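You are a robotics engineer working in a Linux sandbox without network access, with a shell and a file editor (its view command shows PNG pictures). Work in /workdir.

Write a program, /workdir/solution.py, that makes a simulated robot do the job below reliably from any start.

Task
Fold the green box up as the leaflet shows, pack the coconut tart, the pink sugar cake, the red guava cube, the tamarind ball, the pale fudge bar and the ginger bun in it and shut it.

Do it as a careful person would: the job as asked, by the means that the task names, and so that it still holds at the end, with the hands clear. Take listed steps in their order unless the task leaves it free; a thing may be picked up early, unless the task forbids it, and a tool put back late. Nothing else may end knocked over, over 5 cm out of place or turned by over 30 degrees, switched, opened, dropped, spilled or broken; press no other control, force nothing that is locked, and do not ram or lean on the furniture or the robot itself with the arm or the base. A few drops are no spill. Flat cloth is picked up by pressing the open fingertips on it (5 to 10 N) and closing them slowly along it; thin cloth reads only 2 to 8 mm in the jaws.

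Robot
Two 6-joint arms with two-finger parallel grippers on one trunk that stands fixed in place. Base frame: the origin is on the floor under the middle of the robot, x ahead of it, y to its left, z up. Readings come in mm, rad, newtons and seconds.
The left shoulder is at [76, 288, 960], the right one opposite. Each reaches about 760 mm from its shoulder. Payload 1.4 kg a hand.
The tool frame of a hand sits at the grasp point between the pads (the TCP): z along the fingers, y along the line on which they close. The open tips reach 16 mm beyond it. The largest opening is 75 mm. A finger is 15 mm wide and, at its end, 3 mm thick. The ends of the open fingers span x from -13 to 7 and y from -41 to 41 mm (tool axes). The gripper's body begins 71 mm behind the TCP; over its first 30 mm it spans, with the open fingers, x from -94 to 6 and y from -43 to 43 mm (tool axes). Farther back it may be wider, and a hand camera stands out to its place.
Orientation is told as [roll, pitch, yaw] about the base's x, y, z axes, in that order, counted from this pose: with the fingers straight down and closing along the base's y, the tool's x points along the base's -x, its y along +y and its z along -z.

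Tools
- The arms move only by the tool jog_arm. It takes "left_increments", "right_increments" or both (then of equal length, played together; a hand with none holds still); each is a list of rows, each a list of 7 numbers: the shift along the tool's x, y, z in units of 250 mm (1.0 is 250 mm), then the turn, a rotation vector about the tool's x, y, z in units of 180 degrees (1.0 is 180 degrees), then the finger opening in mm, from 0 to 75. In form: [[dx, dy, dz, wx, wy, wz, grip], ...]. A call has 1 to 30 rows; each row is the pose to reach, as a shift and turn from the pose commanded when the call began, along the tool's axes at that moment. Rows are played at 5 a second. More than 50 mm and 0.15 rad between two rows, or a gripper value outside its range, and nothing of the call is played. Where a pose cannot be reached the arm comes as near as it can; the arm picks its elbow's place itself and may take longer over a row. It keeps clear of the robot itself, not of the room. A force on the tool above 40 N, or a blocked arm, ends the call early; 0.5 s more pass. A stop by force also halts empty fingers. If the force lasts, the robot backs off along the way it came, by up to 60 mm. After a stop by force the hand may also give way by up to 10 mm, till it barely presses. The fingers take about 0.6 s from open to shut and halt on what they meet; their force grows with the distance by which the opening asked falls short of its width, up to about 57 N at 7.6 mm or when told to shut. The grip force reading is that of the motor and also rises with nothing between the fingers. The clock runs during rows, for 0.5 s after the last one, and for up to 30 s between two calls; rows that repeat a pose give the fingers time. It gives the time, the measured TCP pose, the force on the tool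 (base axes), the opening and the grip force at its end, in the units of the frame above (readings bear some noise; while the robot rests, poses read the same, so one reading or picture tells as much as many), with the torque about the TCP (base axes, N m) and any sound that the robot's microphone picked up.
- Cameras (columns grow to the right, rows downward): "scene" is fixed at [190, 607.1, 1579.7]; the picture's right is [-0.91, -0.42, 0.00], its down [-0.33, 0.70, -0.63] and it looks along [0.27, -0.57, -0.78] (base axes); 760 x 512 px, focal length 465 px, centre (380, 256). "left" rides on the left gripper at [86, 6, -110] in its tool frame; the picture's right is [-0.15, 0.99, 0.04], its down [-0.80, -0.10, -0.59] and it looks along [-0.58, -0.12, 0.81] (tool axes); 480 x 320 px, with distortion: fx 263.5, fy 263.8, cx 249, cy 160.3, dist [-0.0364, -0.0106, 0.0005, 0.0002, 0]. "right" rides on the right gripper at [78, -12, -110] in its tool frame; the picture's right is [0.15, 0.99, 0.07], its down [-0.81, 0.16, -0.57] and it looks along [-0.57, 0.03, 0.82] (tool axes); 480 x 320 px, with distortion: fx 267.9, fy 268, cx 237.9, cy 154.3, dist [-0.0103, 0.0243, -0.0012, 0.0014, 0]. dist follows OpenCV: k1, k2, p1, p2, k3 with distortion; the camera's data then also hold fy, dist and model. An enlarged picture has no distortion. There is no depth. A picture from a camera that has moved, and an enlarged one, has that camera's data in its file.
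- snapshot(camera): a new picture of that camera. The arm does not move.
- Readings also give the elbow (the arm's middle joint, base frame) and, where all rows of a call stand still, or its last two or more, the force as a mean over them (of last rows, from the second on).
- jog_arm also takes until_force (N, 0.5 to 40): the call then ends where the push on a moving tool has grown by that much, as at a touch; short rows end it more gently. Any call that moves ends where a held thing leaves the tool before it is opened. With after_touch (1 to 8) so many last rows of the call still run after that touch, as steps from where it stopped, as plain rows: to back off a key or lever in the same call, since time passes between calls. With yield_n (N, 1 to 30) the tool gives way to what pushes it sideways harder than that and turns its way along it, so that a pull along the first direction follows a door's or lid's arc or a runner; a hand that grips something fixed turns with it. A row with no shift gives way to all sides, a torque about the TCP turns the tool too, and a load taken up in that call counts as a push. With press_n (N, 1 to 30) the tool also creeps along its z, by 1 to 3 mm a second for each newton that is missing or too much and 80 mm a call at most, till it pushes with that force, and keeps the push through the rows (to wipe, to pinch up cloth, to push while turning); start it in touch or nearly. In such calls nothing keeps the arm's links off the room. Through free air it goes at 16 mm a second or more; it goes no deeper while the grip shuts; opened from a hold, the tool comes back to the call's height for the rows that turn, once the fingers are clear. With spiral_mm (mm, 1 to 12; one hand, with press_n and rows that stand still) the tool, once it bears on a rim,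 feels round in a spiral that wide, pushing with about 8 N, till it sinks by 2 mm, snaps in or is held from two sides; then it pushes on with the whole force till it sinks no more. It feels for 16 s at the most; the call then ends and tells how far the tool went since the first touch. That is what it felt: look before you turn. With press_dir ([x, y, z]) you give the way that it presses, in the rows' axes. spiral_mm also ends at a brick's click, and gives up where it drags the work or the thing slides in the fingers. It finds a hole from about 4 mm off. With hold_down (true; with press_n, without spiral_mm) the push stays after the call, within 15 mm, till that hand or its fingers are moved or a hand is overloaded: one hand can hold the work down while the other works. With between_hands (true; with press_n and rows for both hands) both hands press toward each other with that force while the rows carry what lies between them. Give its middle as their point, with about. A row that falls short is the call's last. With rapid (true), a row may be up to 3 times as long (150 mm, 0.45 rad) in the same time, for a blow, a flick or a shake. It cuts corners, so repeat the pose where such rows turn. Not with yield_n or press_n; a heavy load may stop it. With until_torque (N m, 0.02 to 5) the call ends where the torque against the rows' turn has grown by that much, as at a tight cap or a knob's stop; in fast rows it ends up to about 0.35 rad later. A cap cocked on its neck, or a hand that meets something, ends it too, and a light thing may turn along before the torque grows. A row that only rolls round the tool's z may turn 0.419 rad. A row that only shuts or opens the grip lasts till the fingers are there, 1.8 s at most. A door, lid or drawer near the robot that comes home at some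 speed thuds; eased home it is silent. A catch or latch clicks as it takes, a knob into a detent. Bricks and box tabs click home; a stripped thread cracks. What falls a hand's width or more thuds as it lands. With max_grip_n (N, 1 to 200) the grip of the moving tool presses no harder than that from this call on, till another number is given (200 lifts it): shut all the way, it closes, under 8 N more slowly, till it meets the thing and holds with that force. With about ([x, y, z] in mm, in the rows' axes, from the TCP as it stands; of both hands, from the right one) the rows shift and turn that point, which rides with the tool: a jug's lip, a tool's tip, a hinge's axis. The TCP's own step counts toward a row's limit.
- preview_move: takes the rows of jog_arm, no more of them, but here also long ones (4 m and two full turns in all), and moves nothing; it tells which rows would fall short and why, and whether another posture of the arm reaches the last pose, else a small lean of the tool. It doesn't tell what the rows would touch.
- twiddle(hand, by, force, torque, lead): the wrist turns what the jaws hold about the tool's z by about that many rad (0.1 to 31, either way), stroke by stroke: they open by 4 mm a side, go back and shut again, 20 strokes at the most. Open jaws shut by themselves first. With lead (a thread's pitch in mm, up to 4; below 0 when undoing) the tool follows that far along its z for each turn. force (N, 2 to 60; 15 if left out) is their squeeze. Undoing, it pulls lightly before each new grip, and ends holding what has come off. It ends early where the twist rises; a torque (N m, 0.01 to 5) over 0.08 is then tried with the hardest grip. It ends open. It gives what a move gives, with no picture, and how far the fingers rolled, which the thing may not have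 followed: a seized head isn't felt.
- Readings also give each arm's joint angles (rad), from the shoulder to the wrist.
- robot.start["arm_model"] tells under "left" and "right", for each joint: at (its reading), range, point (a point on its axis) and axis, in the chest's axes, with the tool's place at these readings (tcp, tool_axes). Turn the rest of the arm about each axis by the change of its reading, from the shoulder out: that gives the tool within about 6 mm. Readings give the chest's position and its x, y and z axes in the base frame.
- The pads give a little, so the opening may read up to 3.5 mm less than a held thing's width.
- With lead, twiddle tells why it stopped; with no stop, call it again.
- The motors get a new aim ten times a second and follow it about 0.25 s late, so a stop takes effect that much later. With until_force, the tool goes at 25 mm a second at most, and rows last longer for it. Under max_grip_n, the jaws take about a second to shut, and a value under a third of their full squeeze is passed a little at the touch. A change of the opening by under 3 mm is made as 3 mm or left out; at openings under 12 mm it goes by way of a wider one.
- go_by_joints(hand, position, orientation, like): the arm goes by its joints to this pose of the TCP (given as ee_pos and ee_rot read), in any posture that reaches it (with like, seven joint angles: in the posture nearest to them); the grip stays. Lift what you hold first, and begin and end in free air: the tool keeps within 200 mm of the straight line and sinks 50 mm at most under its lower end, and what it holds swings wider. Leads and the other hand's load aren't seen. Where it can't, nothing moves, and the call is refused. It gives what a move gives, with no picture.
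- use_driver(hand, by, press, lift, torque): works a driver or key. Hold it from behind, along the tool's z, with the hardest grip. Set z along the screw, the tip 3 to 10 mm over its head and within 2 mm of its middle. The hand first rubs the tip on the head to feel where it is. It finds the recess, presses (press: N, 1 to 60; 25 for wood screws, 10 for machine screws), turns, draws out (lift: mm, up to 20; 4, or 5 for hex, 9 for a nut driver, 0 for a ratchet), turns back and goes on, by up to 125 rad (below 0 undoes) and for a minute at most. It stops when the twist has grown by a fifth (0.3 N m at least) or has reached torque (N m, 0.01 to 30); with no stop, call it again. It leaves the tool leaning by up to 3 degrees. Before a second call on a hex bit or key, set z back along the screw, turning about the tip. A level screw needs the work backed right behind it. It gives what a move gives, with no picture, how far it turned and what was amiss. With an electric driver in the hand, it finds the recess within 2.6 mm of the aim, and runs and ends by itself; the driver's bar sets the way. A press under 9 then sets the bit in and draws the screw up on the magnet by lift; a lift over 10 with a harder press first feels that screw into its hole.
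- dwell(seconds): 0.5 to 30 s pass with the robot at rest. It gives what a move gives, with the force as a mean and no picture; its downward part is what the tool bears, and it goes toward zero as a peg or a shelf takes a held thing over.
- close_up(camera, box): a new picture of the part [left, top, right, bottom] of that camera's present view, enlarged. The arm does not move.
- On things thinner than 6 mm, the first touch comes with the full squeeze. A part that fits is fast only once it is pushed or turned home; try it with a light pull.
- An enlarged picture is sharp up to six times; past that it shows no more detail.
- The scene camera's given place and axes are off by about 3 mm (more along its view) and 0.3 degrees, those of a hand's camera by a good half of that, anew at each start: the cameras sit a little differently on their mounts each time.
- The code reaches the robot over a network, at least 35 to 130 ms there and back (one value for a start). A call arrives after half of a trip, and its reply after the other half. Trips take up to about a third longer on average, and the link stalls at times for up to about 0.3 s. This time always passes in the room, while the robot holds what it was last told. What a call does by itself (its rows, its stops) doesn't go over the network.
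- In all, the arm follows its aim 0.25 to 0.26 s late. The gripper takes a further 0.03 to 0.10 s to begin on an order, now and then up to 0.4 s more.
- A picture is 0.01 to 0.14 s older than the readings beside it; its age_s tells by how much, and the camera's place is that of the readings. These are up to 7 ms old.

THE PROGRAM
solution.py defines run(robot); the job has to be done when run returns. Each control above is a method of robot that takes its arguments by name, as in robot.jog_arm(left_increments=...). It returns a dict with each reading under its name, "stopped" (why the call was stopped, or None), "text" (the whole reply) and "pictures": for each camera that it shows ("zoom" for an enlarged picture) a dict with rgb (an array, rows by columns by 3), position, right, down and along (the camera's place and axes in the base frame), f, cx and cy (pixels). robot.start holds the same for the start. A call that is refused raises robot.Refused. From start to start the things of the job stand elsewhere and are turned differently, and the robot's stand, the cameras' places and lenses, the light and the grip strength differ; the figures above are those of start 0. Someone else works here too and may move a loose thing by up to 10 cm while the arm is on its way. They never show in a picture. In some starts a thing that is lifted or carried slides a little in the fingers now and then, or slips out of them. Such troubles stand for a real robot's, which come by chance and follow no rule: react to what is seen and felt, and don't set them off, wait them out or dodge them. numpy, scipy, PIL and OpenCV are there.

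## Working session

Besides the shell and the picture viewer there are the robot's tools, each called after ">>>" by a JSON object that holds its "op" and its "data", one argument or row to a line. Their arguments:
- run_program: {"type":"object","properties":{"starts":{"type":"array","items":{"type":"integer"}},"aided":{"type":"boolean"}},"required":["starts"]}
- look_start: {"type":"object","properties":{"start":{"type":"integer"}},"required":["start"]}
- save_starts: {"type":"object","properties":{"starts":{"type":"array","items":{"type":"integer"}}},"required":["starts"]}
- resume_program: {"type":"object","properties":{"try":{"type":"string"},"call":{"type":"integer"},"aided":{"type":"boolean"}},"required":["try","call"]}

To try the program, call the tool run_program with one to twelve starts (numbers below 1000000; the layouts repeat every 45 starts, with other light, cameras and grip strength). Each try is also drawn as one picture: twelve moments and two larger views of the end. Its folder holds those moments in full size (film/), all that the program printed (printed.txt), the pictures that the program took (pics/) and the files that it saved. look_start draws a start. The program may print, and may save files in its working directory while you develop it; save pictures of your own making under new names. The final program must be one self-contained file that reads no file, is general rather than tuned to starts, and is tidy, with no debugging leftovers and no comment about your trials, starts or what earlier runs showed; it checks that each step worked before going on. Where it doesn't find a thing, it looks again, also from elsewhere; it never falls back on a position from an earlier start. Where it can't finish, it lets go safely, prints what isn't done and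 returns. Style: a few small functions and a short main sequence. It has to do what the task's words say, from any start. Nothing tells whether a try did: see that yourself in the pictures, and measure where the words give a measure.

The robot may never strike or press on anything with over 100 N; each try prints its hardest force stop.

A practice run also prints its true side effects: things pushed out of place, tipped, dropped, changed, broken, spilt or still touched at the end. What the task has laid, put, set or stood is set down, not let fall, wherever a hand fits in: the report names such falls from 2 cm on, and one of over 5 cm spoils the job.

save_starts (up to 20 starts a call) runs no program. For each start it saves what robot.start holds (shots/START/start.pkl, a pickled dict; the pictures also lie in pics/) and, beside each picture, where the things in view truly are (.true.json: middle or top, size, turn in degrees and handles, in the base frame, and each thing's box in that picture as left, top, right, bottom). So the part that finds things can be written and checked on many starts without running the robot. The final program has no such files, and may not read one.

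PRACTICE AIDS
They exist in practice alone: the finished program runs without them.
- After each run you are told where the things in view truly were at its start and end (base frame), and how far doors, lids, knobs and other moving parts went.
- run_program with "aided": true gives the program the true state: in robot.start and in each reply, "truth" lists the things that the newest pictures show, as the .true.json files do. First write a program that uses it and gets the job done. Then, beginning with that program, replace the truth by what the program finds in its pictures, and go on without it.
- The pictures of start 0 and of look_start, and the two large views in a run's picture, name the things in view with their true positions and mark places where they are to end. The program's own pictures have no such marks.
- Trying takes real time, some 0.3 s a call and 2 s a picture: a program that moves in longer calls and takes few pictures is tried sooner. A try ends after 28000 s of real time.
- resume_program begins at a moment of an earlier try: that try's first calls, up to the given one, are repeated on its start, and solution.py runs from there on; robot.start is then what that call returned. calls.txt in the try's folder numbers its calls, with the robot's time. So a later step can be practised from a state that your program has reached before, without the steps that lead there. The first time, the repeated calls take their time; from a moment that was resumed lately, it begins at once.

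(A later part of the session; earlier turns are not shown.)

>>> {"op": "run_program", "data": {
  "starts": [9,11,46,50,53,57,62,64],
  "aided": true
}}

```text
start 9: the program ran to its end; ended at 1859 s after 974 calls; force stops 1, the hardest at 40 N; side effects: none; picture: runs/145_start9/film.png
truly, at the start (base frame, mm): green box middle [392.0, 101.0, 744.0], turned 13.0 degrees; coconut tart middle [536.0, -147.0, 757.0], turned 127.0 degrees; green box inside top [392.0, 102.0, 745.0], turned 13.0 degrees; pink sugar cake middle [569.0, -217.0, 758.0], turned 37.0 degrees; red guava cube middle [490.0, -241.0, 758.0], turned 95.0 degrees; tamarind ball middle [621.0, -266.0, 760.0], turned -51.0 degrees; pale fudge bar middle [468.0, -172.0, 756.0], turned 83.0 degrees; ginger bun middle [550.0, -311.0, 758.0], turned -107.0 degrees; green box left side middle [267.0, 72.0, 744.0], turned to 0.0 degrees (shut 90.0, open 0.0); green box left front ear middle [291.0, -31.0, 744.0], turned to 0.0 degrees (shut 90.0, open 0.0); green box front wall middle [415.0, 0.0, 744.0], turned to -0.0 degrees (shut 90.0, open 0.0); green box left back ear middle [245.0, 172.0, 744.0], turned to 0.0 degrees (shut 90.0, open 0.0); green box wall top middle [421.0, -24.0, 744.0], turned to -0.0 degrees (shut 90.0, open 0.0); green box inner wall middle [426.0, -48.0, 744.0], turned to 0.0 degrees (shut 90.0, open 0.0); green box back wall middle [369.0, 201.0, 744.0], turned to -0.0 degrees (shut 90.0, open 0.0); green box left lid wing middle [231.0, 273.0, 744.0], turned to 0.0 degrees (shut 90.0, open 0.0)
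truly, at the end (base frame, mm): green box inside top [395.0, 210.0, 745.0], turned 68.0 degrees; green box back wall middle [321.0, 240.0, 766.0], turned to 90.3 degrees (shut 90.0, open 0.0); green box right lid wing middle [433.0, 306.0, 767.0], turned to 87.5 degrees (shut 90.0, open 0.0); green box right side middle [437.0, 308.0, 766.0], turned to 89.9 degrees (shut 90.0, open 0.0); green box lid middle [392.0, 211.0, 784.0], turned to 92.3 degrees (shut 90.0, open 0.0); green box wall top middle [470.0, 180.0, 788.0], turned to 80.1 degrees (shut 90.0, open 0.0); baking tray middle [542.0, -221.0, 746.0], turned 23.0 degrees; green box lid flap middle [460.0, 184.0, 763.0], turned to 98.1 degrees (shut 90.0, open 0.0); green box inner wall middle [466.0, 181.0, 767.0], turned to 98.8 degrees (shut 90.0, open 0.0); green box front wall middle [473.0, 179.0, 766.0], turned to 89.4 degrees (shut 90.0, open 0.0)
truly, parts that move: green box left side turns from 90 (shut) to 0 (open) degrees: 0 at the start, 0 to 135.1 on the way, 89.4 at the end; green box left front ear turns from 90 (shut) to 0 (open) degrees: 0 at the start, -1.3 to 150.4 on the way, 89.5 at the end; green box front wall turns from 90 (shut) to 0 (open) degrees: -0 at the start, -3 to 91 on the way, 89.4 at the end; green box left back ear turns from 90 (shut) to 0 (open) degrees: 0 at the start, -2.1 to 147.8 on the way, 88.7 at the end; green box wall top turns from 90 (shut) to 0 (open) degrees: -0 at the start, -0.1 to 99 on the way, 80.1 at the end; green box inner wall turns from 90 (shut) to 0 (open) degrees: 0 at the start, 0 to 110.8 on the way, 98.8 at the end; green box back wall turns from 90 (shut) to 0 (open) degrees: -0 at the start, -0.2 to 90.4 on the way, 90.3 at the end;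 green box left lid wing turns from 90 (shut) to 0 (open) degrees: 0 at the start, 0 to 98.5 on the way, 87.4 at the end

start 11: the program ran to its end; ended at 1739 s after 898 calls; force stops 1, the hardest at 40 N; side effects: none; picture: runs/145_start11/film.png
truly, at the start (base frame, mm): green box middle [483.0, -34.0, 736.0], turned -19.0 degrees; coconut tart middle [554.0, -305.0, 749.0], turned -26.0 degrees; green box inside top [483.0, -32.0, 737.0], turned -19.0 degrees; pink sugar cake middle [610.0, -450.0, 751.0], turned 139.0 degrees; red guava cube middle [544.0, -375.0, 751.0], turned -14.0 degrees; tamarind ball middle [463.0, -406.0, 752.0], turned -29.0 degrees; pale fudge bar middle [465.0, -318.0, 750.0], turned -95.0 degrees; ginger bun middle [520.0, -487.0, 749.0], turned 160.0 degrees; green box left side middle [361.0, 8.0, 736.0], turned to 0.0 degrees (shut 90.0, open 0.0); green box left front ear middle [327.0, -92.0, 736.0], turned to 0.0 degrees (shut 90.0, open 0.0); green box left back ear middle [395.0, 105.0, 736.0], turned to 0.0 degrees (shut 90.0, open 0.0); green box front wall middle [449.0, -131.0, 736.0], turned to -0.0 degrees (shut 90.0, open 0.0); green box wall top middle [441.0, -155.0, 736.0], turned to -0.0 degrees (shut 90.0, open 0.0); green box inner wall middle [433.0, -178.0, 736.0], turned to 0.0 degrees (shut 90.0, open 0.0); green box back wall middle [516.0, 64.0, 736.0], turned to -0.0 degrees (shut 90.0, open 0.0); green box left lid wing middle [437.0, 198.0, 736.0], turned to 0.0 degrees (shut 90.0, open 0.0)
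truly, at the end (base frame, mm): green box inside top [384.0, 190.0, 737.0], turned 64.0 degrees; green box right back ear middle [350.0, 298.0, 757.0], turned to 89.4 degrees (shut 90.0, open 0.0); green box back wall middle [311.0, 225.0, 758.0], turned to 87.8 degrees (shut 90.0, open 0.0); green box right lid wing middle [427.0, 284.0, 763.0], turned to 87.5 degrees (shut 90.0, open 0.0); green box right side middle [432.0, 285.0, 758.0], turned to 89.9 degrees (shut 90.0, open 0.0); baking tray middle [526.0, -394.0, 739.0], turned 21.0 degrees; green box lid middle [379.0, 192.0, 780.0], turned to 91.6 degrees (shut 90.0, open 0.0); green box lid flap middle [446.0, 160.0, 764.0], turned to 98.5 degrees (shut 90.0, open 0.0); green box wall top middle [456.0, 155.0, 780.0], turned to 80.4 degrees (shut 90.0, open 0.0)
truly, parts that move: green box left side turns from 90 (shut) to 0 (open) degrees: 0 at the start, 0 to 137.1 on the way, 88.9 at the end; green box left front ear turns from 90 (shut) to 0 (open) degrees: 0 at the start, -3.9 to 149.9 on the way, 89.6 at the end; green box left back ear turns from 90 (shut) to 0 (open) degrees: 0 at the start, -4 to 147.1 on the way, 88.7 at the end; green box front wall turns from 90 (shut) to 0 (open) degrees: -0 at the start, -2.4 to 91.1 on the way, 89.4 at the end; green box wall top turns from 90 (shut) to 0 (open) degrees: -0 at the start, -0.1 to 99.2 on the way, 80.4 at the end; green box inner wall turns from 90 (shut) to 0 (open) degrees: 0 at the start, 0 to 105.5 on the way, 98.5 at the end; green box back wall turns from 90 (shut) to 0 (open) degrees: -0 at the start, -0.9 to 89.5 on the way, 87.8 at the end; green box left lid wing turns from 90 (shut) to 0 (open) degrees: 0 at the start, 0 to 99.5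 on the way, 87.2 at the end

start 46: the program ran to its end; ended at 2313 s after 1173 calls; force stops 1, the hardest at 40 N; side effects: none; picture: runs/145_start46/film.png
truly, at the start (base frame, mm): green box middle [449.0, 225.0, 746.0], turned 10.0 degrees; coconut tart middle [386.0, -222.0, 760.0], turned -132.0 degrees; green box inside top [449.0, 227.0, 748.0], turned 10.0 degrees; pink sugar cake middle [368.0, -57.0, 761.0], turned -103.0 degrees; red guava cube middle [454.0, -130.0, 761.0], turned 2.0 degrees; tamarind ball middle [367.0, -112.0, 764.0], turned -85.0 degrees; pale fudge bar middle [455.0, -214.0, 759.0], turned 110.0 degrees; ginger bun middle [439.0, -22.0, 761.0], turned 80.0 degrees; green box left front ear middle [342.0, 99.0, 746.0], turned to 0.0 degrees (shut 90.0, open 0.0); green box left side middle [323.0, 202.0, 746.0], turned to 0.0 degrees (shut 90.0, open 0.0); green box front wall middle [468.0, 124.0, 746.0], turned to -0.0 degrees (shut 90.0, open 0.0); green box wall top middle [472.0, 99.0, 746.0], turned to -0.0 degrees (shut 90.0, open 0.0); baking tray middle [420.0, -120.0, 749.0], turned -178.0 degrees; green box inner wall middle [477.0, 75.0, 746.0], turned to 0.0 degrees (shut 90.0, open 0.0); green box left back ear middle [305.0, 303.0, 746.0], turned to 0.0 degrees (shut 90.0, open 0.0); green box back wall middle [431.0, 327.0, 746.0], turned to -0.0 degrees (shut 90.0, open 0.0)
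truly, at the end (base frame, mm): green box inside top [372.0, 196.0, 748.0], turned 63.0 degrees; green box back wall middle [301.0, 232.0, 768.0], turned to 90.6 degrees (shut 90.0, open 0.0); green box right lid wing middle [418.0, 288.0, 770.0], turned to 87.4 degrees (shut 90.0, open 0.0); green box right side middle [421.0, 290.0, 768.0], turned to 89.5 degrees (shut 90.0, open 0.0); green box lid middle [369.0, 197.0, 786.0], turned to 91.9 degrees (shut 90.0, open 0.0); green box wall top middle [443.0, 159.0, 790.0], turned to 80.7 degrees (shut 90.0, open 0.0); green box lid flap middle [435.0, 164.0, 766.0], turned to 95.3 degrees (shut 90.0, open 0.0); green box inner wall middle [440.0, 161.0, 769.0], turned to 98.2 degrees (shut 90.0, open 0.0); green box front wall middle [446.0, 158.0, 768.0], turned to 89.4 degrees (shut 90.0, open 0.0); baking tray middle [424.0, -111.0, 749.0], turned -180.0 degrees; green box left side middle [325.0, 100.0, 768.0], turned to 89.5 degrees (shut 90.0, open 0.0)
truly, parts that move: green box left front ear turns from 90 (shut) to 0 (open) degrees: 0 at the start, -5.7 to 148.5 on the way, 89.5 at the end; green box left side turns from 90 (shut) to 0 (open) degrees: 0 at the start, 0 to 138.3 on the way, 89.5 at the end; green box front wall turns from 90 (shut) to 0 (open) degrees: -0 at the start, -0.7 to 91.1 on the way, 89.4 at the end; green box wall top turns from 90 (shut) to 0 (open) degrees: -0 at the start, -0.1 to 98.7 on the way, 80.7 at the end; green box inner wall turns from 90 (shut) to 0 (open) degrees: 0 at the start, 0 to 111.1 on the way, 98.2 at the end; green box left back ear turns from 90 (shut) to 0 (open) degrees: 0 at the start, -5.8 to 148.5 on the way, 88.9 at the end; green box back wall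 turns from 90 (shut) to 0 (open) degrees: -0 at the start, -0.5 to 90.7 on the way, 90.6 at the end; green box left lid wing turns from 90 (shut) to 0 (open) degrees: 0 at the start, 0 to 110.6 on the way, 87.4 at the end

start 50: the program ran to its end; ended at 2004 s after 968 calls; force stops 1, the hardest at 40 N; side effects: none; picture: runs/145_start50/film.png
truly, at the start (base frame, mm): green box middle [482.0, 181.0, 740.0], turned 26.0 degrees; coconut tart middle [365.0, -26.0, 753.0], turned -157.0 degrees; green box inside top [481.0, 183.0, 742.0], turned 26.0 degrees; pink sugar cake middle [304.0, -83.0, 754.0], turned 178.0 degrees; red guava cube middle [437.0, -91.0, 755.0], turned 1.0 degrees; tamarind ball middle [382.0, -137.0, 756.0], turned 46.0 degrees; pale fudge bar middle [454.0, -145.0, 754.0], turned -97.0 degrees; ginger bun middle [408.0, -201.0, 755.0], turned -24.0 degrees; green box left back ear middle [322.0, 216.0, 740.0], turned to 0.0 degrees (shut 90.0, open 0.0); green box left side middle [367.0, 124.0, 740.0], turned to 0.0 degrees (shut 90.0, open 0.0); green box left lid wing middle [286.0, 311.0, 740.0], turned to 0.0 degrees (shut 90.0, open 0.0); green box left front ear middle [414.0, 30.0, 740.0], turned to 0.0 degrees (shut 90.0, open 0.0); green box back wall middle [436.0, 274.0, 740.0], turned to -0.0 degrees (shut 90.0, open 0.0); green box lid middle [393.0, 361.0, 740.0], turned to 0.0 degrees (shut 90.0, open 0.0); green box front wall middle [528.0, 88.0, 740.0], turned to -0.0 degrees (shut 90.0, open 0.0); green box wall top middle [539.0, 66.0, 740.0], turned to -0.0 degrees (shut 90.0, open 0.0)
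truly, at the end (base frame, mm): green box inside top [384.0, 184.0, 742.0], turned 63.0 degrees; green box right back ear middle [353.0, 292.0, 762.0], turned to 91.5 degrees (shut 90.0, open 0.0); green box back wall middle [312.0, 220.0, 762.0], turned to 88.6 degrees (shut 90.0, open 0.0); green box right lid wing middle [428.0, 277.0, 763.0], turned to 87.4 degrees (shut 90.0, open 0.0); green box right side middle [433.0, 279.0, 762.0], turned to 89.6 degrees (shut 90.0, open 0.0); green box lid middle [380.0, 186.0, 780.0], turned to 94.0 degrees (shut 90.0, open 0.0); baking tray middle [390.0, -123.0, 743.0], turned -137.0 degrees
truly, parts that move: green box left back ear turns from 90 (shut) to 0 (open) degrees: 0 at the start, -2.5 to 149.1 on the way, 88.9 at the end; green box left side turns from 90 (shut) to 0 (open) degrees: 0 at the start, 0 to 134.2 on the way, 89.6 at the end; green box left lid wing turns from 90 (shut) to 0 (open) degrees: 0 at the start, 0 to 107.9 on the way, 87.4 at the end; green box left front ear turns from 90 (shut) to 0 (open) degrees: 0 at the start, -1.4 to 150.5 on the way, 89.7 at the end; green box back wall turns from 90 (shut) to 0 (open) degrees: -0 at the start, -0.4 to 88.6 on the way, 88.6 at the end; green box lid turns from 90 (shut) to 0 (open) degrees: 0 at the start, -0.9 to 94 on the way, 94 at the end; green box front wall turns from 90 (shut) to 0 (open) degrees: -0 at the start, -2 to 91.5 on the way, 89.4 at the end; green box wall top turns from 90 (shut) to 0 (open) degrees: -0 at the start, -0.1 to 98.6 on the way, 80.8 at the end

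start 53: the program ran to its end; ended at 1848 s after 925 calls; force stops 1, the hardest at 43 N; side effects: none; picture: runs/145_start53/film.png
truly, at the start (base frame, mm): green box middle [430.0, 141.0, 749.0], turned -12.0 degrees; coconut tart middle [546.0, -231.0, 761.0], turned -2.0 degrees; green box inside top [430.0, 143.0, 750.0], turned -12.0 degrees; pink sugar cake middle [673.0, -105.0, 763.0], turned -110.0 degrees; red guava cube middle [628.0, -146.0, 764.0], turned -73.0 degrees; tamarind ball middle [654.0, -203.0, 765.0], turned 122.0 degrees; pale fudge bar middle [600.0, -297.0, 763.0], turned 15.0 degrees; ginger bun middle [712.0, -173.0, 763.0], turned -160.0 degrees; green box left front ear middle [283.0, 64.0, 749.0], turned to 0.0 degrees (shut 90.0, open 0.0); green box wall top middle [403.0, 16.0, 749.0], turned to -0.0 degrees (shut 90.0, open 0.0); green box inner wall middle [398.0, -8.0, 749.0], turned to 0.0 degrees (shut 90.0, open 0.0); green box left side middle [304.0, 168.0, 749.0], turned to 0.0 degrees (shut 90.0, open 0.0); green box front wall middle [408.0, 40.0, 749.0], turned to -0.0 degrees (shut 90.0, open 0.0); green box left back ear middle [326.0, 268.0, 749.0], turned to 0.0 degrees (shut 90.0, open 0.0); green box right front ear middle [533.0, 12.0, 749.0], turned to 0.0 degrees (shut 90.0, open 0.0); green box back wall middle [451.0, 242.0, 749.0], turned to -0.0 degrees (shut 90.0, open 0.0)
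truly, at the end (base frame, mm): green box inside top [363.0, 196.0, 750.0], turned 64.0 degrees; green box right lid wing middle [407.0, 288.0, 772.0], turned to 87.5 degrees (shut 90.0, open 0.0); green box right side middle [411.0, 290.0, 770.0], turned to 89.9 degrees (shut 90.0, open 0.0); green box back wall middle [291.0, 231.0, 770.0], turned to 90.5 degrees (shut 90.0, open 0.0); green box lid middle [360.0, 197.0, 788.0], turned to 92.1 degrees (shut 90.0, open 0.0); green box wall top middle [435.0, 160.0, 792.0], turned to 80.6 degrees (shut 90.0, open 0.0); green box lid flap middle [426.0, 164.0, 768.0], turned to 96.7 degrees (shut 90.0, open 0.0); green box inner wall middle [431.0, 162.0, 772.0], turned to 98.3 degrees (shut 90.0, open 0.0)
truly, parts that move: green box left front ear turns from 90 (shut) to 0 (open) degrees: 0 at the start, -0.7 to 148.7 on the way, 89.7 at the end; green box wall top turns from 90 (shut) to 0 (open) degrees: -0 at the start, -0.1 to 98.8 on the way, 80.6 at the end; green box inner wall turns from 90 (shut) to 0 (open) degrees: 0 at the start, 0 to 111.3 on the way, 98.3 at the end; green box left side turns from 90 (shut) to 0 (open) degrees: 0 at the start, 0 to 132.8 on the way, 89.4 at the end; green box front wall turns from 90 (shut) to 0 (open) degrees: -0 at the start, -2.5 to 91.2 on the way, 89.4 at the end; green box left back ear turns from 90 (shut) to 0 (open) degrees: 0 at the start, -0.6 to 148.9 on the way, 88.8 at the end; green box right front ear turns from 90 (shut) to 0 (open) degrees: 0 at the start, -53.6 to 150 on the way, 89.6 at the end; green box back wall turns from 90 (shut) to 0 (open) degrees: -0 at the start, -1 to 90.5 on the way, 90.5 at the end

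start 57: the program ran to its end; ended at 1796 s after 887 calls; force stops 0; side effects: none; picture: runs/145_start57/film.png
truly, at the start (base frame, mm): green box middle [471.0, 58.0, 732.0], turned 26.0 degrees; coconut tart middle [680.0, -335.0, 745.0], turned -158.0 degrees; green box inside top [471.0, 59.0, 734.0], turned 26.0 degrees; pink sugar cake middle [545.0, -337.0, 746.0], turned -179.0 degrees; red guava cube middle [605.0, -330.0, 747.0], turned -29.0 degrees; tamarind ball middle [540.0, -219.0, 749.0], turned 141.0 degrees; pale fudge bar middle [696.0, -247.0, 746.0], turned 143.0 degrees; ginger bun middle [622.0, -230.0, 746.0], turned -31.0 degrees; green box left back ear middle [311.0, 93.0, 732.0], turned to 0.0 degrees (shut 90.0, open 0.0); green box left side middle [356.0, 1.0, 732.0], turned to 0.0 degrees (shut 90.0, open 0.0); green box left lid wing middle [275.0, 189.0, 732.0], turned to 0.0 degrees (shut 90.0, open 0.0); green box back wall middle [426.0, 150.0, 732.0], turned to -0.0 degrees (shut 90.0, open 0.0); green box left front ear middle [403.0, -93.0, 732.0], turned to 0.0 degrees (shut 90.0, open 0.0); green box lid middle [383.0, 238.0, 732.0], turned to -0.0 degrees (shut 90.0, open 0.0); green box front wall middle [517.0, -35.0, 732.0], turned to -0.0 degrees (shut 90.0, open 0.0); green box lid flap middle [341.0, 322.0, 732.0], turned to 0.0 degrees (shut 90.0, open 0.0)
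truly, at the end (base frame, mm): green box inside top [371.0, 198.0, 734.0], turned 60.0 degrees; green box back wall middle [301.0, 238.0, 754.0], turned to 89.0 degrees (shut 90.0, open 0.0); green box right lid wing middle [421.0, 288.0, 755.0], turned to 87.4 degrees (shut 90.0, open 0.0); green box right side middle [426.0, 290.0, 754.0], turned to 89.6 degrees (shut 90.0, open 0.0); green box lid middle [368.0, 200.0, 772.0], turned to 93.6 degrees (shut 90.0, open 0.0)
truly, parts that move: green box left back ear turns from 90 (shut) to 0 (open) degrees: 0 at the start, -0.4 to 149.7 on the way, 88.9 at the end; green box left side turns from 90 (shut) to 0 (open) degrees: 0 at the start, 0 to 133.7 on the way, 89.6 at the end; green box left lid wing turns from 90 (shut) to 0 (open) degrees: 0 at the start, 0 to 118.1 on the way, 87.5 at the end; green box back wall turns from 90 (shut) to 0 (open) degrees: -0 at the start, -0.9 to 90.6 on the way, 89 at the end; green box left front ear turns from 90 (shut) to 0 (open) degrees: 0 at the start, -0.5 to 148.3 on the way, 89.5 at the end; green box lid turns from 90 (shut) to 0 (open) degrees: -0 at the start, -0.4 to 93.6 on the way, 93.6 at the end; green box front wall turns from 90 (shut) to 0 (open) degrees: -0 at the start, -1 to 90.7 on the way, 89.4 at the end; green box lid flap turns from 90 (shut) to 0 (open) degrees: 0 at the start, 0 to 164.1 on the way, 97.2 at the end

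start 62: the program ran to its end; ended at 2221 s after 1167 calls; force stops 1, the hardest at 40 N; side effects: none; picture: runs/145_start62/film.png
truly, at the start (base frame, mm): green box middle [489.0, 269.0, 745.0], turned -6.0 degrees; coconut tart middle [507.0, -222.0, 757.0], turned 52.0 degrees; green box inside top [490.0, 271.0, 746.0], turned -6.0 degrees; pink sugar cake middle [489.0, -163.0, 759.0], turned -96.0 degrees; red guava cube middle [572.0, -146.0, 759.0], turned -112.0 degrees; tamarind ball middle [473.0, -111.0, 761.0], turned 142.0 degrees; pale fudge bar middle [580.0, -196.0, 757.0], turned -8.0 degrees; ginger bun middle [516.0, -76.0, 759.0], turned -115.0 degrees; green box left front ear middle [352.0, 177.0, 745.0], turned to 0.0 degrees (shut 90.0, open 0.0); green box inner wall middle [474.0, 117.0, 745.0], turned to 0.0 degrees (shut 90.0, open 0.0); green box left side middle [362.0, 282.0, 745.0], turned to 0.0 degrees (shut 90.0, open 0.0); green box wall top middle [477.0, 142.0, 745.0], turned to -0.0 degrees (shut 90.0, open 0.0); green box front wall middle [479.0, 166.0, 745.0], turned to -0.0 degrees (shut 90.0, open 0.0); green box left back ear middle [372.0, 384.0, 745.0], turned to 0.0 degrees (shut 90.0, open 0.0); green box right front ear middle [606.0, 152.0, 745.0], turned to 0.0 degrees (shut 90.0, open 0.0); green box back wall middle [500.0, 372.0, 745.0], turned to -0.0 degrees (shut 90.0, open 0.0)
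truly, at the end (base frame, mm): green box inside top [383.0, 197.0, 746.0], turned 64.0 degrees; green box back wall middle [311.0, 233.0, 766.0], turned to 88.8 degrees (shut 90.0, open 0.0); green box right lid wing middle [426.0, 290.0, 768.0], turned to 87.4 degrees (shut 90.0, open 0.0); green box right side middle [431.0, 292.0, 766.0], turned to 89.6 degrees (shut 90.0, open 0.0); green box lid middle [379.0, 199.0, 784.0], turned to 93.8 degrees (shut 90.0, open 0.0); green box wall top middle [455.0, 162.0, 788.0], turned to 80.8 degrees (shut 90.0, open 0.0); green box lid flap middle [445.0, 167.0, 764.0], turned to 97.4 degrees (shut 90.0, open 0.0); green box inner wall middle [451.0, 164.0, 768.0], turned to 98.1 degrees (shut 90.0, open 0.0)
truly, parts that move: green box left front ear turns from 90 (shut) to 0 (open) degrees: 0 at the start, -1.1 to 149.2 on the way, 89.6 at the end; green box inner wall turns from 90 (shut) to 0 (open) degrees: 0 at the start, 0 to 111.2 on the way, 98.1 at the end; green box left side turns from 90 (shut) to 0 (open) degrees: 0 at the start, 0 to 134.7 on the way, 89.6 at the end; green box wall top turns from 90 (shut) to 0 (open) degrees: -0 at the start, -0.1 to 99.1 on the way, 80.8 at the end; green box front wall turns from 90 (shut) to 0 (open) degrees: -0 at the start, -1.5 to 91.4 on the way, 89.4 at the end; green box left back ear turns from 90 (shut) to 0 (open) degrees: 0 at the start, -1.2 to 148.4 on the way, 88.8 at the end; green box right front ear turns from 90 (shut) to 0 (open) degrees: 0 at the start, -27.8 to 150.2 on the way, 89.5 at the end; green box back wall turns from 90 (shut) to 0 (open) degrees: -0 at the start, -0.8 to 89.6 on the way, 88.8 at the end

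start 64: the program ran to its end; ended at 1950 s after 1057 calls; force stops 1, the hardest at 40 N; side effects: none; picture: runs/145_start64/film.png
truly, at the start (base frame, mm): green box middle [465.0, 191.0, 738.0], turned 0.0 degrees; coconut tart middle [565.0, -237.0, 751.0], turned -120.0 degrees; green box inside top [465.0, 192.0, 739.0], turned 0.0 degrees; pink sugar cake middle [420.0, -243.0, 752.0], turned -23.0 degrees; red guava cube middle [477.0, -251.0, 752.0], turned -49.0 degrees; tamarind ball middle [494.0, -178.0, 755.0], turned -77.0 degrees; pale fudge bar middle [553.0, -159.0, 751.0], turned -119.0 degrees; ginger bun middle [406.0, -183.0, 751.0], turned 18.0 degrees; green box left front ear middle [337.0, 85.0, 738.0], turned to 0.0 degrees (shut 90.0, open 0.0); green box left side middle [336.0, 191.0, 738.0], turned to 0.0 degrees (shut 90.0, open 0.0); green box wall top middle [464.0, 62.0, 738.0], turned to -0.0 degrees (shut 90.0, open 0.0); green box front wall middle [464.0, 87.0, 738.0], turned to -0.0 degrees (shut 90.0, open 0.0); green box inner wall middle [464.0, 38.0, 738.0], turned to 0.0 degrees (shut 90.0, open 0.0); baking tray middle [495.0, -197.0, 740.0], turned -85.0 degrees; green box left back ear middle [337.0, 293.0, 738.0], turned to 0.0 degrees (shut 90.0, open 0.0); green box back wall middle [465.0, 294.0, 738.0], turned to -0.0 degrees (shut 90.0, open 0.0)
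truly, at the end (base frame, mm): green box middle [387.0, 222.0, 738.0], turned 65.0 degrees; green box inside top [386.0, 222.0, 739.0], turned 65.0 degrees; green box right back ear middle [350.0, 329.0, 759.0], turned to 89.3 degrees (shut 90.0, open 0.0); green box back wall middle [312.0, 256.0, 759.0], turned to 86.9 degrees (shut 90.0, open 0.0); green box right lid wing middle [426.0, 317.0, 765.0], turned to 87.4 degrees (shut 90.0, open 0.0); green box right side middle [432.0, 319.0, 759.0], turned to 89.5 degrees (shut 90.0, open 0.0); green box lid middle [381.0, 225.0, 782.0], turned to 92.1 degrees (shut 90.0, open 0.0); baking tray middle [492.0, -189.0, 740.0], turned -83.0 degrees; green box lid flap middle [448.0, 194.0, 766.0], turned to 97.4 degrees (shut 90.0, open 0.0); green box wall top middle [459.0, 189.0, 781.0], turned to 80.2 degrees (shut 90.0, open 0.0); green box inner wall middle [455.0, 191.0, 761.0], turned to 98.7 degrees (shut 90.0, open 0.0)
truly, parts that move: green box left front ear turns from 90 (shut) to 0 (open) degrees: 0 at the start, -2.1 to 149.3 on the way, 89.5 at the end; green box left side turns from 90 (shut) to 0 (open) degrees: 0 at the start, 0 to 135.9 on the way, 89.5 at the end; green box wall top turns from 90 (shut) to 0 (open) degrees: -0 at the start, -0.1 to 98.6 on the way, 80.2 at the end; green box front wall turns from 90 (shut) to 0 (open) degrees: -0 at the start, -2.8 to 91.3 on the way, 89.4 at the end; green box inner wall turns from 90 (shut) to 0 (open) degrees: 0 at the start, 0 to 108.7 on the way, 98.7 at the end; green box left back ear turns from 90 (shut) to 0 (open) degrees: 0 at the start, -2.2 to 148.5 on the way, 88.8 at the end; green box back wall turns from 90 (shut) to 0 (open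) degrees: -0 at the start, -0.7 to 89.9 on the way, 86.9 at the end; green box right front ear turns from 90 (shut) to 0 (open) degrees: 0 at the start, -36 to 145.1 on the way, 89.5 at the end
```

```bash
cd /workdir; for s in 9 11 46 50 53 57 62 64; do echo == $s; grep -E '!!|stop|heard|END' runs/145_start$s/log.txt | cut -c1-130; grep -E ' in [0-9]' runs/145_start$s/log.txt | tail -1; grep -c pick runs/145_start$s/log.txt; done; for s in 11 64; do tail -12 runs/145_start$s/log.txt | cut -c1-200; done
```

```text
== 9
178 stop go stopped in row 13 (left hand): the held thing left the tool; the commanded pose is now the measured 
415 stop go stopped in row 5 (right hand): the force on the tool passed its limit at 40 N (the readings are from
426 heard  click, click
974 END real 2084
836 in 6 4141 co 53 -22 t0 pi -59 -22 t0 re -3 40 t0 ta 0 -23 t0 pa 55 41 t0 gi -63 39 t0
6
== 11
129 stop go stopped in row 6 (left hand): the force on the tool passed its limit at 40 N (the readings are from 
364 stop go stopped in row 2 (right hand): the held thing left the tool; the commanded pose is now the measured 
375 heard  click, click
898 END real 1994
801 in 6 4443 co -5 32 t0 pi -1 -23 t0 re -58 36 t0 ta 56 -22 t0 pa 54 42 t0 gi -61 -21 t0
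6
== 46
359 stop go stopped in row 2 (right hand): the held thing left the tool; the commanded pose is now the measured 
372 heard  click, click
504 stop go stopped in row 6 (left hand): the force on the tool passed its limit at 40 N (the readings are from 
1015 !! shut: the lid is not shut
1173 END real 2656
837 in 6 4231 co 56 35 t0 pi -56 39 t0 re 0 -22 t0 ta 5 43 t0 pa 58 -23 t0 gi -57 -24 t0
9
== 50
434 heard  click, click
554 stop go stopped in row 5 (left hand): the force on the tool passed its limit at 40 N (the readings are from 
968 END real 2319
823 in 6 3965 co 61 -19 t0 pi 54 35 t0 re -59 -24 t0 ta -1 38 t0 pa 1 -18 t0 gi -56 41 t0
6
== 53
124 stop go stopped in row 5 (left hand): the force on the tool passed its limit at 43 N (the readings are from 
208 stop go stopped in row 6 (left hand): the held thing left the tool; the commanded pose is now the measured o
376 heard  click, click
491 stop go stopped in row 6 (left hand): the held thing left the tool; the commanded pose is now the measured o
543 stop go stopped in row 6 (left hand): the held thing left the tool; the commanded pose is now the measured o
801 !! lid_over: the lid does not stand up
807 !! overview: the box does not look as it should
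925 END real 2088
789 in 6 4028 co -2 28 t0 pi 56 -18 t0 re -61 30 t0 ta -6 -28 t0 pa 57 31 t0 gi -56 -25 t0
7
== 57
332 heard  click, click
392 stop go stopped in row 6 (left hand): the held thing left the tool; the commanded pose is now the measured o
887 END real 2053
791 in 6 4211 co 56 -26 t0 pi -3 32 t0 re -66 24 t0 ta 53 33 t0 pa -58 -23 t0 gi 0 -22 t0
9
== 62
129 stop go stopped in row 5 (left hand): the force on the tool passed its limit at 40 N (the readings are from 
348 heard  click, click
952 !! shut: the lid is not shut
1128 !! shut: the lid is not shut
1167 END real 2515
774 in 6 4182 co 58 38 t0 pi 59 -19 t0 re 0 -21 t0 ta 3 37 t0 pa -55 -19 t0 gi -50 40 t0
8
== 64
88 stop go stopped in row 1 (left hand): the force on the tool passed its limit at 40 N (the readings are from 
377 heard  click, click
755 stop swing stopped in row 10 (right hand): the held thing left the tool; the commanded pose is now the measured
1014 !! shut: the card does not give way
1057 END real 2238
889 in 6 4074 co 0 -16 t180 pi -65 36 t90 re -14 29 t0 ta 46 -19 t0 pa -58 -20 t0 gi 54 39 t0
8
872 ~ l 2 -39 177 f 0 0 0 a 82 61 86 88 96 d -3 1 -1
875 ~ l 4 -51 86 f 0 0 -1 a 88 67 86 88 96 d -3 1 -1
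877 ~ l 5 -28 71 f -0 1 -1 a 89 71 86 87 106 d -3 9 -1
879 ~ l 3 -29 71 f 0 0 0 a 89 71 86 87 106 d -3 9 -1
882 ~ l 3 -32 62 f -0 0 -2 a 90 76 87 87 106 d -3 9 -1
885 ~ l 3 -30 58 f -0 1 -3 a 87 82 87 87 103 d -3 9 -1
886   follow w 71.1 e [ 9. -3.  2.] f [-2.  1. -3.]
888 ~ l 4 -34 46 f 0 0 -10 a 88 92 87 88 98 d -4 16 -1
890 ~ l 5 -41 112 f 0 0 0 a 88 92 87 88 98 d -4 16 -1
894 look [385. 194.  64.] err [ 0.8 -2.5  0.4] sup 0.85 {'back': (86, 88), 'lid': (94, 92), 'near wing': (87, 87), 'far wing': (77, 88)} 
897 look [384. 198.  64.] err [nan nan nan] sup 0.76 {'back': (89, 88), 'lid': (91, 92), 'near wing': (87, 87), 'far wing': (87, 88)} 
898 END real 1994
1031 ~ l -17 -60 79 f 0 0 0 a 87 90 87 87 97 d 18 1 0
1034 ~ l -18 -59 66 f 0 0 -1 a 87 90 87 87 97 d 18 1 0
1036 ~ l -19 -33 56 f -0 1 -1 a 87 90 87 87 97 d 19 13 -1
1038 ~ l -19 -34 57 f 0 0 0 a 87 90 87 87 97 d 19 13 -1
1041 ~ l -19 -33 54 f 0 0 -1 a 87 90 87 87 97 d 19 13 -1
1044 ~ l -18 -33 54 f 0 0 -2 a 87 90 87 87 97 d 19 13 -1
1045   follow w 70.1 e [ 7. -3. -1.] f [-0.  0. -2.]
1047 ~ l -18 -35 45 f 0 0 -10 a 88 94 87 87 97 d 19 13 -1
1049 ~ l -18 -39 111 f 0 0 0 a 87 92 87 87 97 d 19 13 -1
1053 look [393. 218.  65.] err [ 1.7 -2.3  0.4] sup 0.71 {'back': (99, 87), 'lid': (80, 92), 'near wing': (87, 87), 'far back ear': (83, 89)} 
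1056 look [391. 225.  65.] err [0.2 4.7 0.4] sup 0.73 {'back': (88, 87), 'lid': (93, 92), 'near wing': (87, 87), 'far back ear': (83, 89), 'far wing': (87, 87)} 
1057 END real 2238
```

```bash
cd /workdir && awk '/STEP pack/,/STEP lid_over/' runs/145_start64/log.txt | grep -v look | cut -c1-160; awk '/STEP shut/,/END/' runs/145_start64/log.txt | cut -c1-170 | head -62
```

```text
593 STEP pack t 1239.5 real 1507
597 in 0 0
615 pick ging 1 ging [-7. -4.] (1, array([-3., -2.])) tilt 24 w 42.2
632 in 1 888
656 pick red  1 red  [ 4. -8.] (0, array([-12.,   3.])) tilt 15 w 26.6
662 in 1 897
679 pick red  1 red  [ 6. -7.] (0, array([-12.,   3.])) tilt 15 w 28.8
695 in 2 1467
713 pick tama 1 tama [10. -6.] (1, array([-15.,   2.])) tilt 12 w 32.2
730 in 3 1953
753 pick ging 1 coco [17. -7.] (1, array([-3., -1.])) tilt 6 w 38.9
755 stop swing stopped in row 10 (right hand): the held thing left the tool; the commanded pose is now the measured
763 in 3 1947
788 pick coco 1 coco [ 6. -7.] (1, array([ 4., -2.])) tilt 12 w 38.4
800 in 4 2762
823 pick pale 1 pale [ 18. -10.] (1, array([-8.,  2.])) tilt 6 w 25.2
838 in 5 3430 co 0 -16 t180 re -13 29 t0 ta 47 -20 t0 pa -57 -20 t0 gi 55 38 t0
870 pick red  0 pink [-9.  1.] (0, array([ -3., -10.])) tilt 9 w 20.2
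889 in 6 4074 co 0 -16 t180 pi -65 36 t90 re -14 29 t0 ta 46 -19 t0 pa -58 -20 t0 gi 54 39 t0
889 STEP lid_over t 1709.4 real 1933
903 STEP shut t 1747.2 real 1986
907   pinch w 2.2 e [-0.  1.  0.] f [0. 0. 0.]
913 look [420. 206.  64.] err [1.  3.4 0.4] sup 0.66 {} 
921 ~ l 112 94 136 r -115 90 123 f -3 -0 0 a nan 27 70 75 97 d -3 -0 -0
924 ~ l 101 88 136 r -101 84 123 f -6 -0 0 a nan 28 92 93 97 d -3 -0 -1
927 ~ l 101 58 131 r -102 57 118 f -6 -0 0 a nan 35 89 91 97 d -3 -2 -2
930 ~ l 101 28 121 r -106 34 106 f -6 -0 0 a nan 39 88 90 97 d 0 -1 -2
933 ~ l 100 9 104 r -108 20 91 f -6 -0 -0 a nan 48 86 89 97 d 1 -3 -1
936 ~ l 100 -6 83 r -107 9 73 f -6 0 -0 a nan nan 85 90 nan d 2 -6 1
939 ~ l 99 -8 73 r -107 6 66 f -6 0 -1 a nan nan 85 90 nan d 2 -6 1
942 ~ l 99 -12 59 r -103 3 58 f -6 0 -1 a nan nan 92 89 nan d 2 -6 2
945 ~ l 101 -13 50 r -101 -0 52 f -6 0 -1 a nan nan 94 89 nan d 2 -5 2
948 ~ l 100 -14 46 r -99 -2 48 f -6 0 -1 a nan nan 96 89 nan d 2 -3 2
953 look [426. 205.  66.] err [ 1.8 -1.2 -0.4] sup 0.83 {'back': (80, 81), 'lid': (66, 64), 'near wing': (87, 87)} 
956 look [426. 208.  66.] err [ 1.7  1.4 -0.2] sup 0.50 {'back': (86, 81), 'lid': (59, 64), 'near wing': (87, 87), 'far back ear': (84, 89), 'far wing': (87, 87)} 
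959 ~ l -1 -39 175 f 0 0 0 a 81 64 87 87 97 d -2 1 0
962 ~ l 2 -52 85 f 0 0 -1 a 90 68 87 86 97 d -2 1 0
964 ~ l 2 -31 74 f 0 1 -1 a 90 71 87 87 102 d -1 9 0
966 ~ l 2 -32 73 f 0 0 0 a 89 71 87 87 102 d -1 9 0
969 ~ l 2 -32 65 f -0 0 -3 a 89 77 87 87 101 d -1 9 0
972 ~ l 2 -32 55 f -0 1 -4 a 86 87 87 87 99 d -2 15 0
975 ~ l 2 -34 52 f -0 2 -4 a 87 90 87 87 99 d -4 25 0
978 ~ l 2 -34 51 f 0 1 -4 a 87 90 87 87 98 d -4 25 0
981 ~ l 2 -35 51 f 1 1 -4 a 87 90 87 87 98 d -4 25 0
984 ~ l 4 -35 51 f 1 1 -4 a 87 90 87 87 98 d -4 25 0
987 ~ l 3 -35 51 f 1 1 -4 a 87 90 87 87 98 d -4 25 0
990 ~ l 4 -36 51 f 1 0 -4 a 87 90 87 87 98 d -4 25 0
993 ~ l 4 -36 51 f 1 0 -4 a 87 90 87 87 98 d -4 25 0
996 ~ l 4 -36 51 f 1 0 -4 a 87 90 87 87 98 d -4 25 0
999 ~ l 3 -36 51 f 1 -0 -4 a 87 90 87 87 98 d -4 25 0
1002 ~ l 3 -35 51 f 1 -0 -4 a 87 90 87 87 98 d -4 25 0
1005 ~ l 4 -36 51 f 1 -0 -4 a 87 90 87 87 98 d -4 25 0
1008 ~ l 4 -36 51 f 1 -0 -4 a 87 90 87 87 98 d -4 25 0
1011 ~ l 4 -36 51 f 1 -0 -4 a 87 90 87 87 98 d -4 25 0
1014 ~ l 4 -35 50 f 1 -1 -4 a 87 90 87 87 98 d -4 25 0
1014   follow w 70.1 e [-5.  3. -1.] f [ 1.  0. -4.]
1014 !! shut: the card does not give way
1023 look [402. 213.  66.] err [ 1.3 -1.7 -0.2] sup 0.69 {'back': (95, 87), 'lid': (83, 90), 'near wing': (87, 87), 'far back ear': (84, 89)} 
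1026 look [395. 198.  66.] err [ -6.  -16.8  -0.1] sup 0.84 {'back': (96, 87), 'lid': (79, 90), 'near wing': (87, 87), 'far back ear': (84, 89), 'far wing': (87, 87)} 
1029 ~ l -20 -59 120 f 0 0 0 a 87 90 87 87 97 d 18 1 0
1031 ~ l -17 -60 79 f 0 0 0 a 87 90 87 87 97 d 18 1 0
1034 ~ l -18 -59 66 f 0 0 -1 a 87 90 87 87 97 d 18 1 0
1036 ~ l -19 -33 56 f -0 1 -1 a 87 90 87 87 97 d 19 13 -1
1038 ~ l -19 -34 57 f 0 0 0 a 87 90 87 87 97 d 19 13 -1
1041 ~ l -19 -33 54 f 0 0 -1 a 87 90 87 87 97 d 19 13 -1
1044 ~ l -18 -33 54 f 0 0 -2 a 87 90 87 87 97 d 19 13 -1
1045   follow w 70.1 e [ 7. -3. -1.] f [-0.  0. -2.]
1047 ~ l -18 -35 45 f 0 0 -10 a 88 94 87 87 97 d 19 13 -1
1049 ~ l -18 -39 111 f 0 0 0 a 87 92 87 87 97 d 19 13 -1
1053 look [393. 218.  65.] err [ 1.7 -2.3  0.4] sup 0.71 {'back': (99, 87), 'lid': (80, 92), 'near wing': (87, 87), 'far back ear': (83, 89)} 
1056 look [391. 225.  65.] err [0.2 4.7 0.4] sup 0.73 {'back': (88, 87), 'lid': (93, 92), 'near wing': (87, 87), 'far back ear': (83, 89), 'far wing': (87, 87)} 
1057 END real 2238
```

```bash
cd /workdir && awk '/STEP lid_over/,/STEP shut/' runs/145_start53/log.txt | cut -c1-200;  for s in 46 62; do echo == $s; awk '/STEP shut/,/END/' runs/145_start$s/log.txt | grep -E 'look|!!|follow' | cut -c1-170; done
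```

```text
789 STEP lid_over t 1603.2 real 1795
801 look [361. 159.   2.] err [-0.9 -4.3  0.5] sup 0.56 {'lid': (2, 26), 'near back ear': (84, 88), 'near wing': (52, 47)} 
801 !! lid_over: the lid does not stand up
807 look [361. 159.   2.] err [-0.9 -4.3  0.5] sup 0.37 {'near back ear': (84, 88), 'near wing': (52, 47)} the box does not look as it should
807 !! overview: the box does not look as it should
809 look [363. 161.   1.] err [ 0.9 -2.9  0.2] sup 0.57 {'lid': (2, 26), 'near wing': (52, 47)} 
821 look [363. 158.   1.] err [ 0.7 -3.1  0.4] sup 0.56 {'lid': (27, 28), 'near side': (84, 88), 'near wing': (52, 44)} 
821 STEP shut t 1694.5 real 1898
== 46
860 look [417. 205.  64.] err [ 0.9 -1.6  0.2] sup 0.89 {'near wing': (53, 47)} 
901 look [399. 185.  63.] err [ 0.8 -0.3 -0.2] sup 0.83 {'back': (45, 44), 'lid': (33, 32), 'near wing': (53, 63), 'far wing': (52, 55)} 
904 look [399. 187.  63.] err [0.2 2.6 0.2] sup 0.73 {'lid': (31, 32), 'near wing': (63, 63), 'far wing': (54, 55)} 
916 look [419. 201.  65.] err [-0.6  0.2 -0.3] sup 0.87 {} 
958 look [403. 181.  63.] err [-0.6 -0.6  0.3] sup 0.78 {'back': (45, 44), 'lid': (33, 32), 'near wing': (53, 64), 'far wing': (50, 56)} 
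961 look [403. 184.  64.] err [-0.3  2.   0.5] sup 0.73 {'lid': (31, 32), 'near wing': (63, 64), 'far wing': (54, 56)} 
972 look [420. 201.  65.] err [-1.2 -0.3  0.3] sup 0.88 {} 
1011 look [403. 179.  64.] err [-0.1 -0.4 -0.4] sup 0.84 {'back': (45, 44), 'lid': (33, 32), 'near wing': (53, 64), 'far wing': (53, 56)} 
1014 look [403. 182.  64.] err [-0.6  2.1  0. ] sup 0.72 {'lid': (31, 32), 'near wing': (63, 64), 'far wing': (54, 56)} 
1015 !! shut: the lid is not shut
1021 look [403. 179.  64.] err [-0.1 -0.4 -0.3] sup 0.83 {'back': (45, 44), 'lid': (33, 32), 'near wing': (53, 64), 'far wing': (52, 56)} 
1024 look [403. 181.  64.] err [-1.   1.6  0. ] sup 0.73 {'lid': (31, 32), 'near wing': (63, 64), 'far wing': (53, 56)} 
1036 look [419. 202.  65.] err [-1.1 -0.3  0.3] sup 0.86 {} 
1076 look [400. 181.  65.] err [-0.2 -0.3 -0.5] sup 0.81 {'back': (45, 44), 'lid': (33, 33), 'near wing': (53, 64), 'far wing': (51, 56)} 
1079 look [400. 183.  65.] err [-0.5  2.2 -0.1] sup 0.73 {'lid': (31, 33), 'near wing': (63, 64), 'far wing': (53, 56)} 
1090 look [419. 198.  66.] err [-1.4 -0.5 -0.2] sup 0.85 {} 
1129 look [404. 178.  63.] err [ 1.4 -1.3 -0. ] sup 0.77 {'back': (84, 82), 'lid': (64, 63), 'near wing': (87, 86), 'far back ear': (85, 89)} 
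1132 look [406. 181.  63.] err [3.1 2.2 0.5] sup 0.68 {'back': (87, 82), 'lid': (57, 63), 'near wing': (87, 86), 'far back ear': (85, 89), 'far wing': (87, 86)} 
1161   follow w 70.1 e [-1.  4.  1.] f [ 2.  1. -5.]
1169 look [376. 189.  63.] err [ 1.5 -1.1  0.3] sup 0.72 {'top': (76, 81), 'back': (92, 91), 'lid': (92, 92), 'near wing': (87, 87), 'far wing': (81, 87)} 
1172 look [375. 191.  63.] err [nan nan nan] sup 0.76 {'top': (76, 81), 'back': (91, 91), 'lid': (90, 92), 'near wing': (87, 87), 'far wing': (87, 87)} 
== 62
796 look [418. 204.  64.] err [-0.6 -0.4  0. ] sup 0.78 {'near wing': (53, 46)} 
836 look [401. 182.  58.] err [ 2.  -1.9  0.3] sup 0.72 {'back': (42, 45), 'lid': (34, 32), 'near wing': (54, 68), 'far wing': (53, 54)} 
839 look [400. 185.  58.] err [1.2 1.4 0.3] sup 0.80 {'lid': (32, 32), 'near wing': (66, 68)} 
852 look [418. 205.  65.] err [-0.6 -0.1  0.2] sup 0.83 {} 
894 look [402. 182.  64.] err [ 1.6 -1.9  0.5] sup 0.70 {'back': (41, 43), 'lid': (34, 33), 'near wing': (53, 67), 'far wing': (53, 54)} 
897 look [402. 185.  64.] err [1.6 0.9 0.4] sup 0.75 {'lid': (32, 33), 'near wing': (65, 67)} 
908 look [421. 203.  66.] err [ 2.6  2.1 -0.4] sup 0.82 {} 
948 look [403. 182.  59.] err [ 2.  -1.2 -0.1] sup 0.70 {'back': (44, 45), 'lid': (36, 34), 'near wing': (53, 68), 'far wing': (53, 55)} 
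951 look [403. 185.  59.] err [1.6 2.3 0.1] sup 0.79 {'lid': (34, 34), 'near wing': (67, 68)} 
952 !! shut: the lid is not shut
958 look [403. 182.  59.] err [ 1.5 -0.9 -0.1] sup 0.71 {'back': (45, 45), 'lid': (35, 34), 'near wing': (53, 68), 'far wing': (53, 55)} 
961 look [403. 184.  59.] err [ 1.8  1.4 -0.1] sup 0.73 {'lid': (36, 34), 'near wing': (40, 68)} 
975 look [419. 206.  65.] err [ 1.1 -0.  -0.6] sup 0.82 {'near wing': (40, 68)} 
1015 look [403. 183.  65.] err [ 1.6 -1.3 -0.1] sup 0.72 {'back': (42, 42), 'lid': (34, 33), 'near wing': (53, 68), 'far wing': (53, 55)} 
1018 look [403. 186.  65.] err [ 1.8  1.2 -0.1] sup 0.78 {'lid': (32, 33), 'near wing': (67, 68)} 
1030 look [419. 204.  66.] err [ 0.9  0.6 -0.2] sup 0.84 {} 
1069 look [398. 185.  66.] err [ 1.1 -0.9  0. ] sup 0.72 {'back': (43, 43), 'lid': (34, 34), 'near wing': (53, 68), 'far wing': (53, 56)} 
1072 look [398. 188.  66.] err [0.7 2.3 0. ] sup 0.77 {'lid': (33, 34), 'near wing': (67, 68)} 
1083 look [419. 204.  65.] err [-0.3  0.4  0. ] sup 0.74 {} 
1124 look [402. 187.  64.] err [ 0.9 -1.  -0.2] sup 0.87 {'back': (81, 82), 'lid': (65, 62), 'near wing': (87, 86)} 
1127 look [404. 189.  65.] err [3.4 0.9 0.9] sup 0.76 {'back': (85, 82), 'lid': (60, 62), 'near wing': (87, 86), 'far wing': (87, 86)} 
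1128 !! shut: the lid is not shut
1134 look [402. 187.  64.] err [ 0.9 -1.  -0.2] sup 0.86 {'back': (81, 82), 'lid': (65, 62), 'near wing': (87, 86), 'far wing': (87, 86)} 
1137 look [404. 189.  65.] err [2.9 0.7 0.5] sup 0.70 {'back': (85, 82), 'lid': (59, 62), 'flap': (99, 94), 'near wing': (87, 86), 'far wing': (87, 86)} 
1155   follow w 70.2 e [ 1. -2. -3.] f [-1.  1. -3.]
1163 look [386. 194.  64.] err [ 1.1 -1.3 -0. ] sup 0.77 {'back': (89, 89), 'lid': (93, 94), 'near wing': (87, 88), 'far wing': (78, 87)} 
1166 look [387. 198.  64.] err [1.8 2.2 0.1] sup 0.81 {'back': (89, 89), 'lid': (91, 94), 'near wing': (87, 88), 'far wing': (87, 87)} 
```

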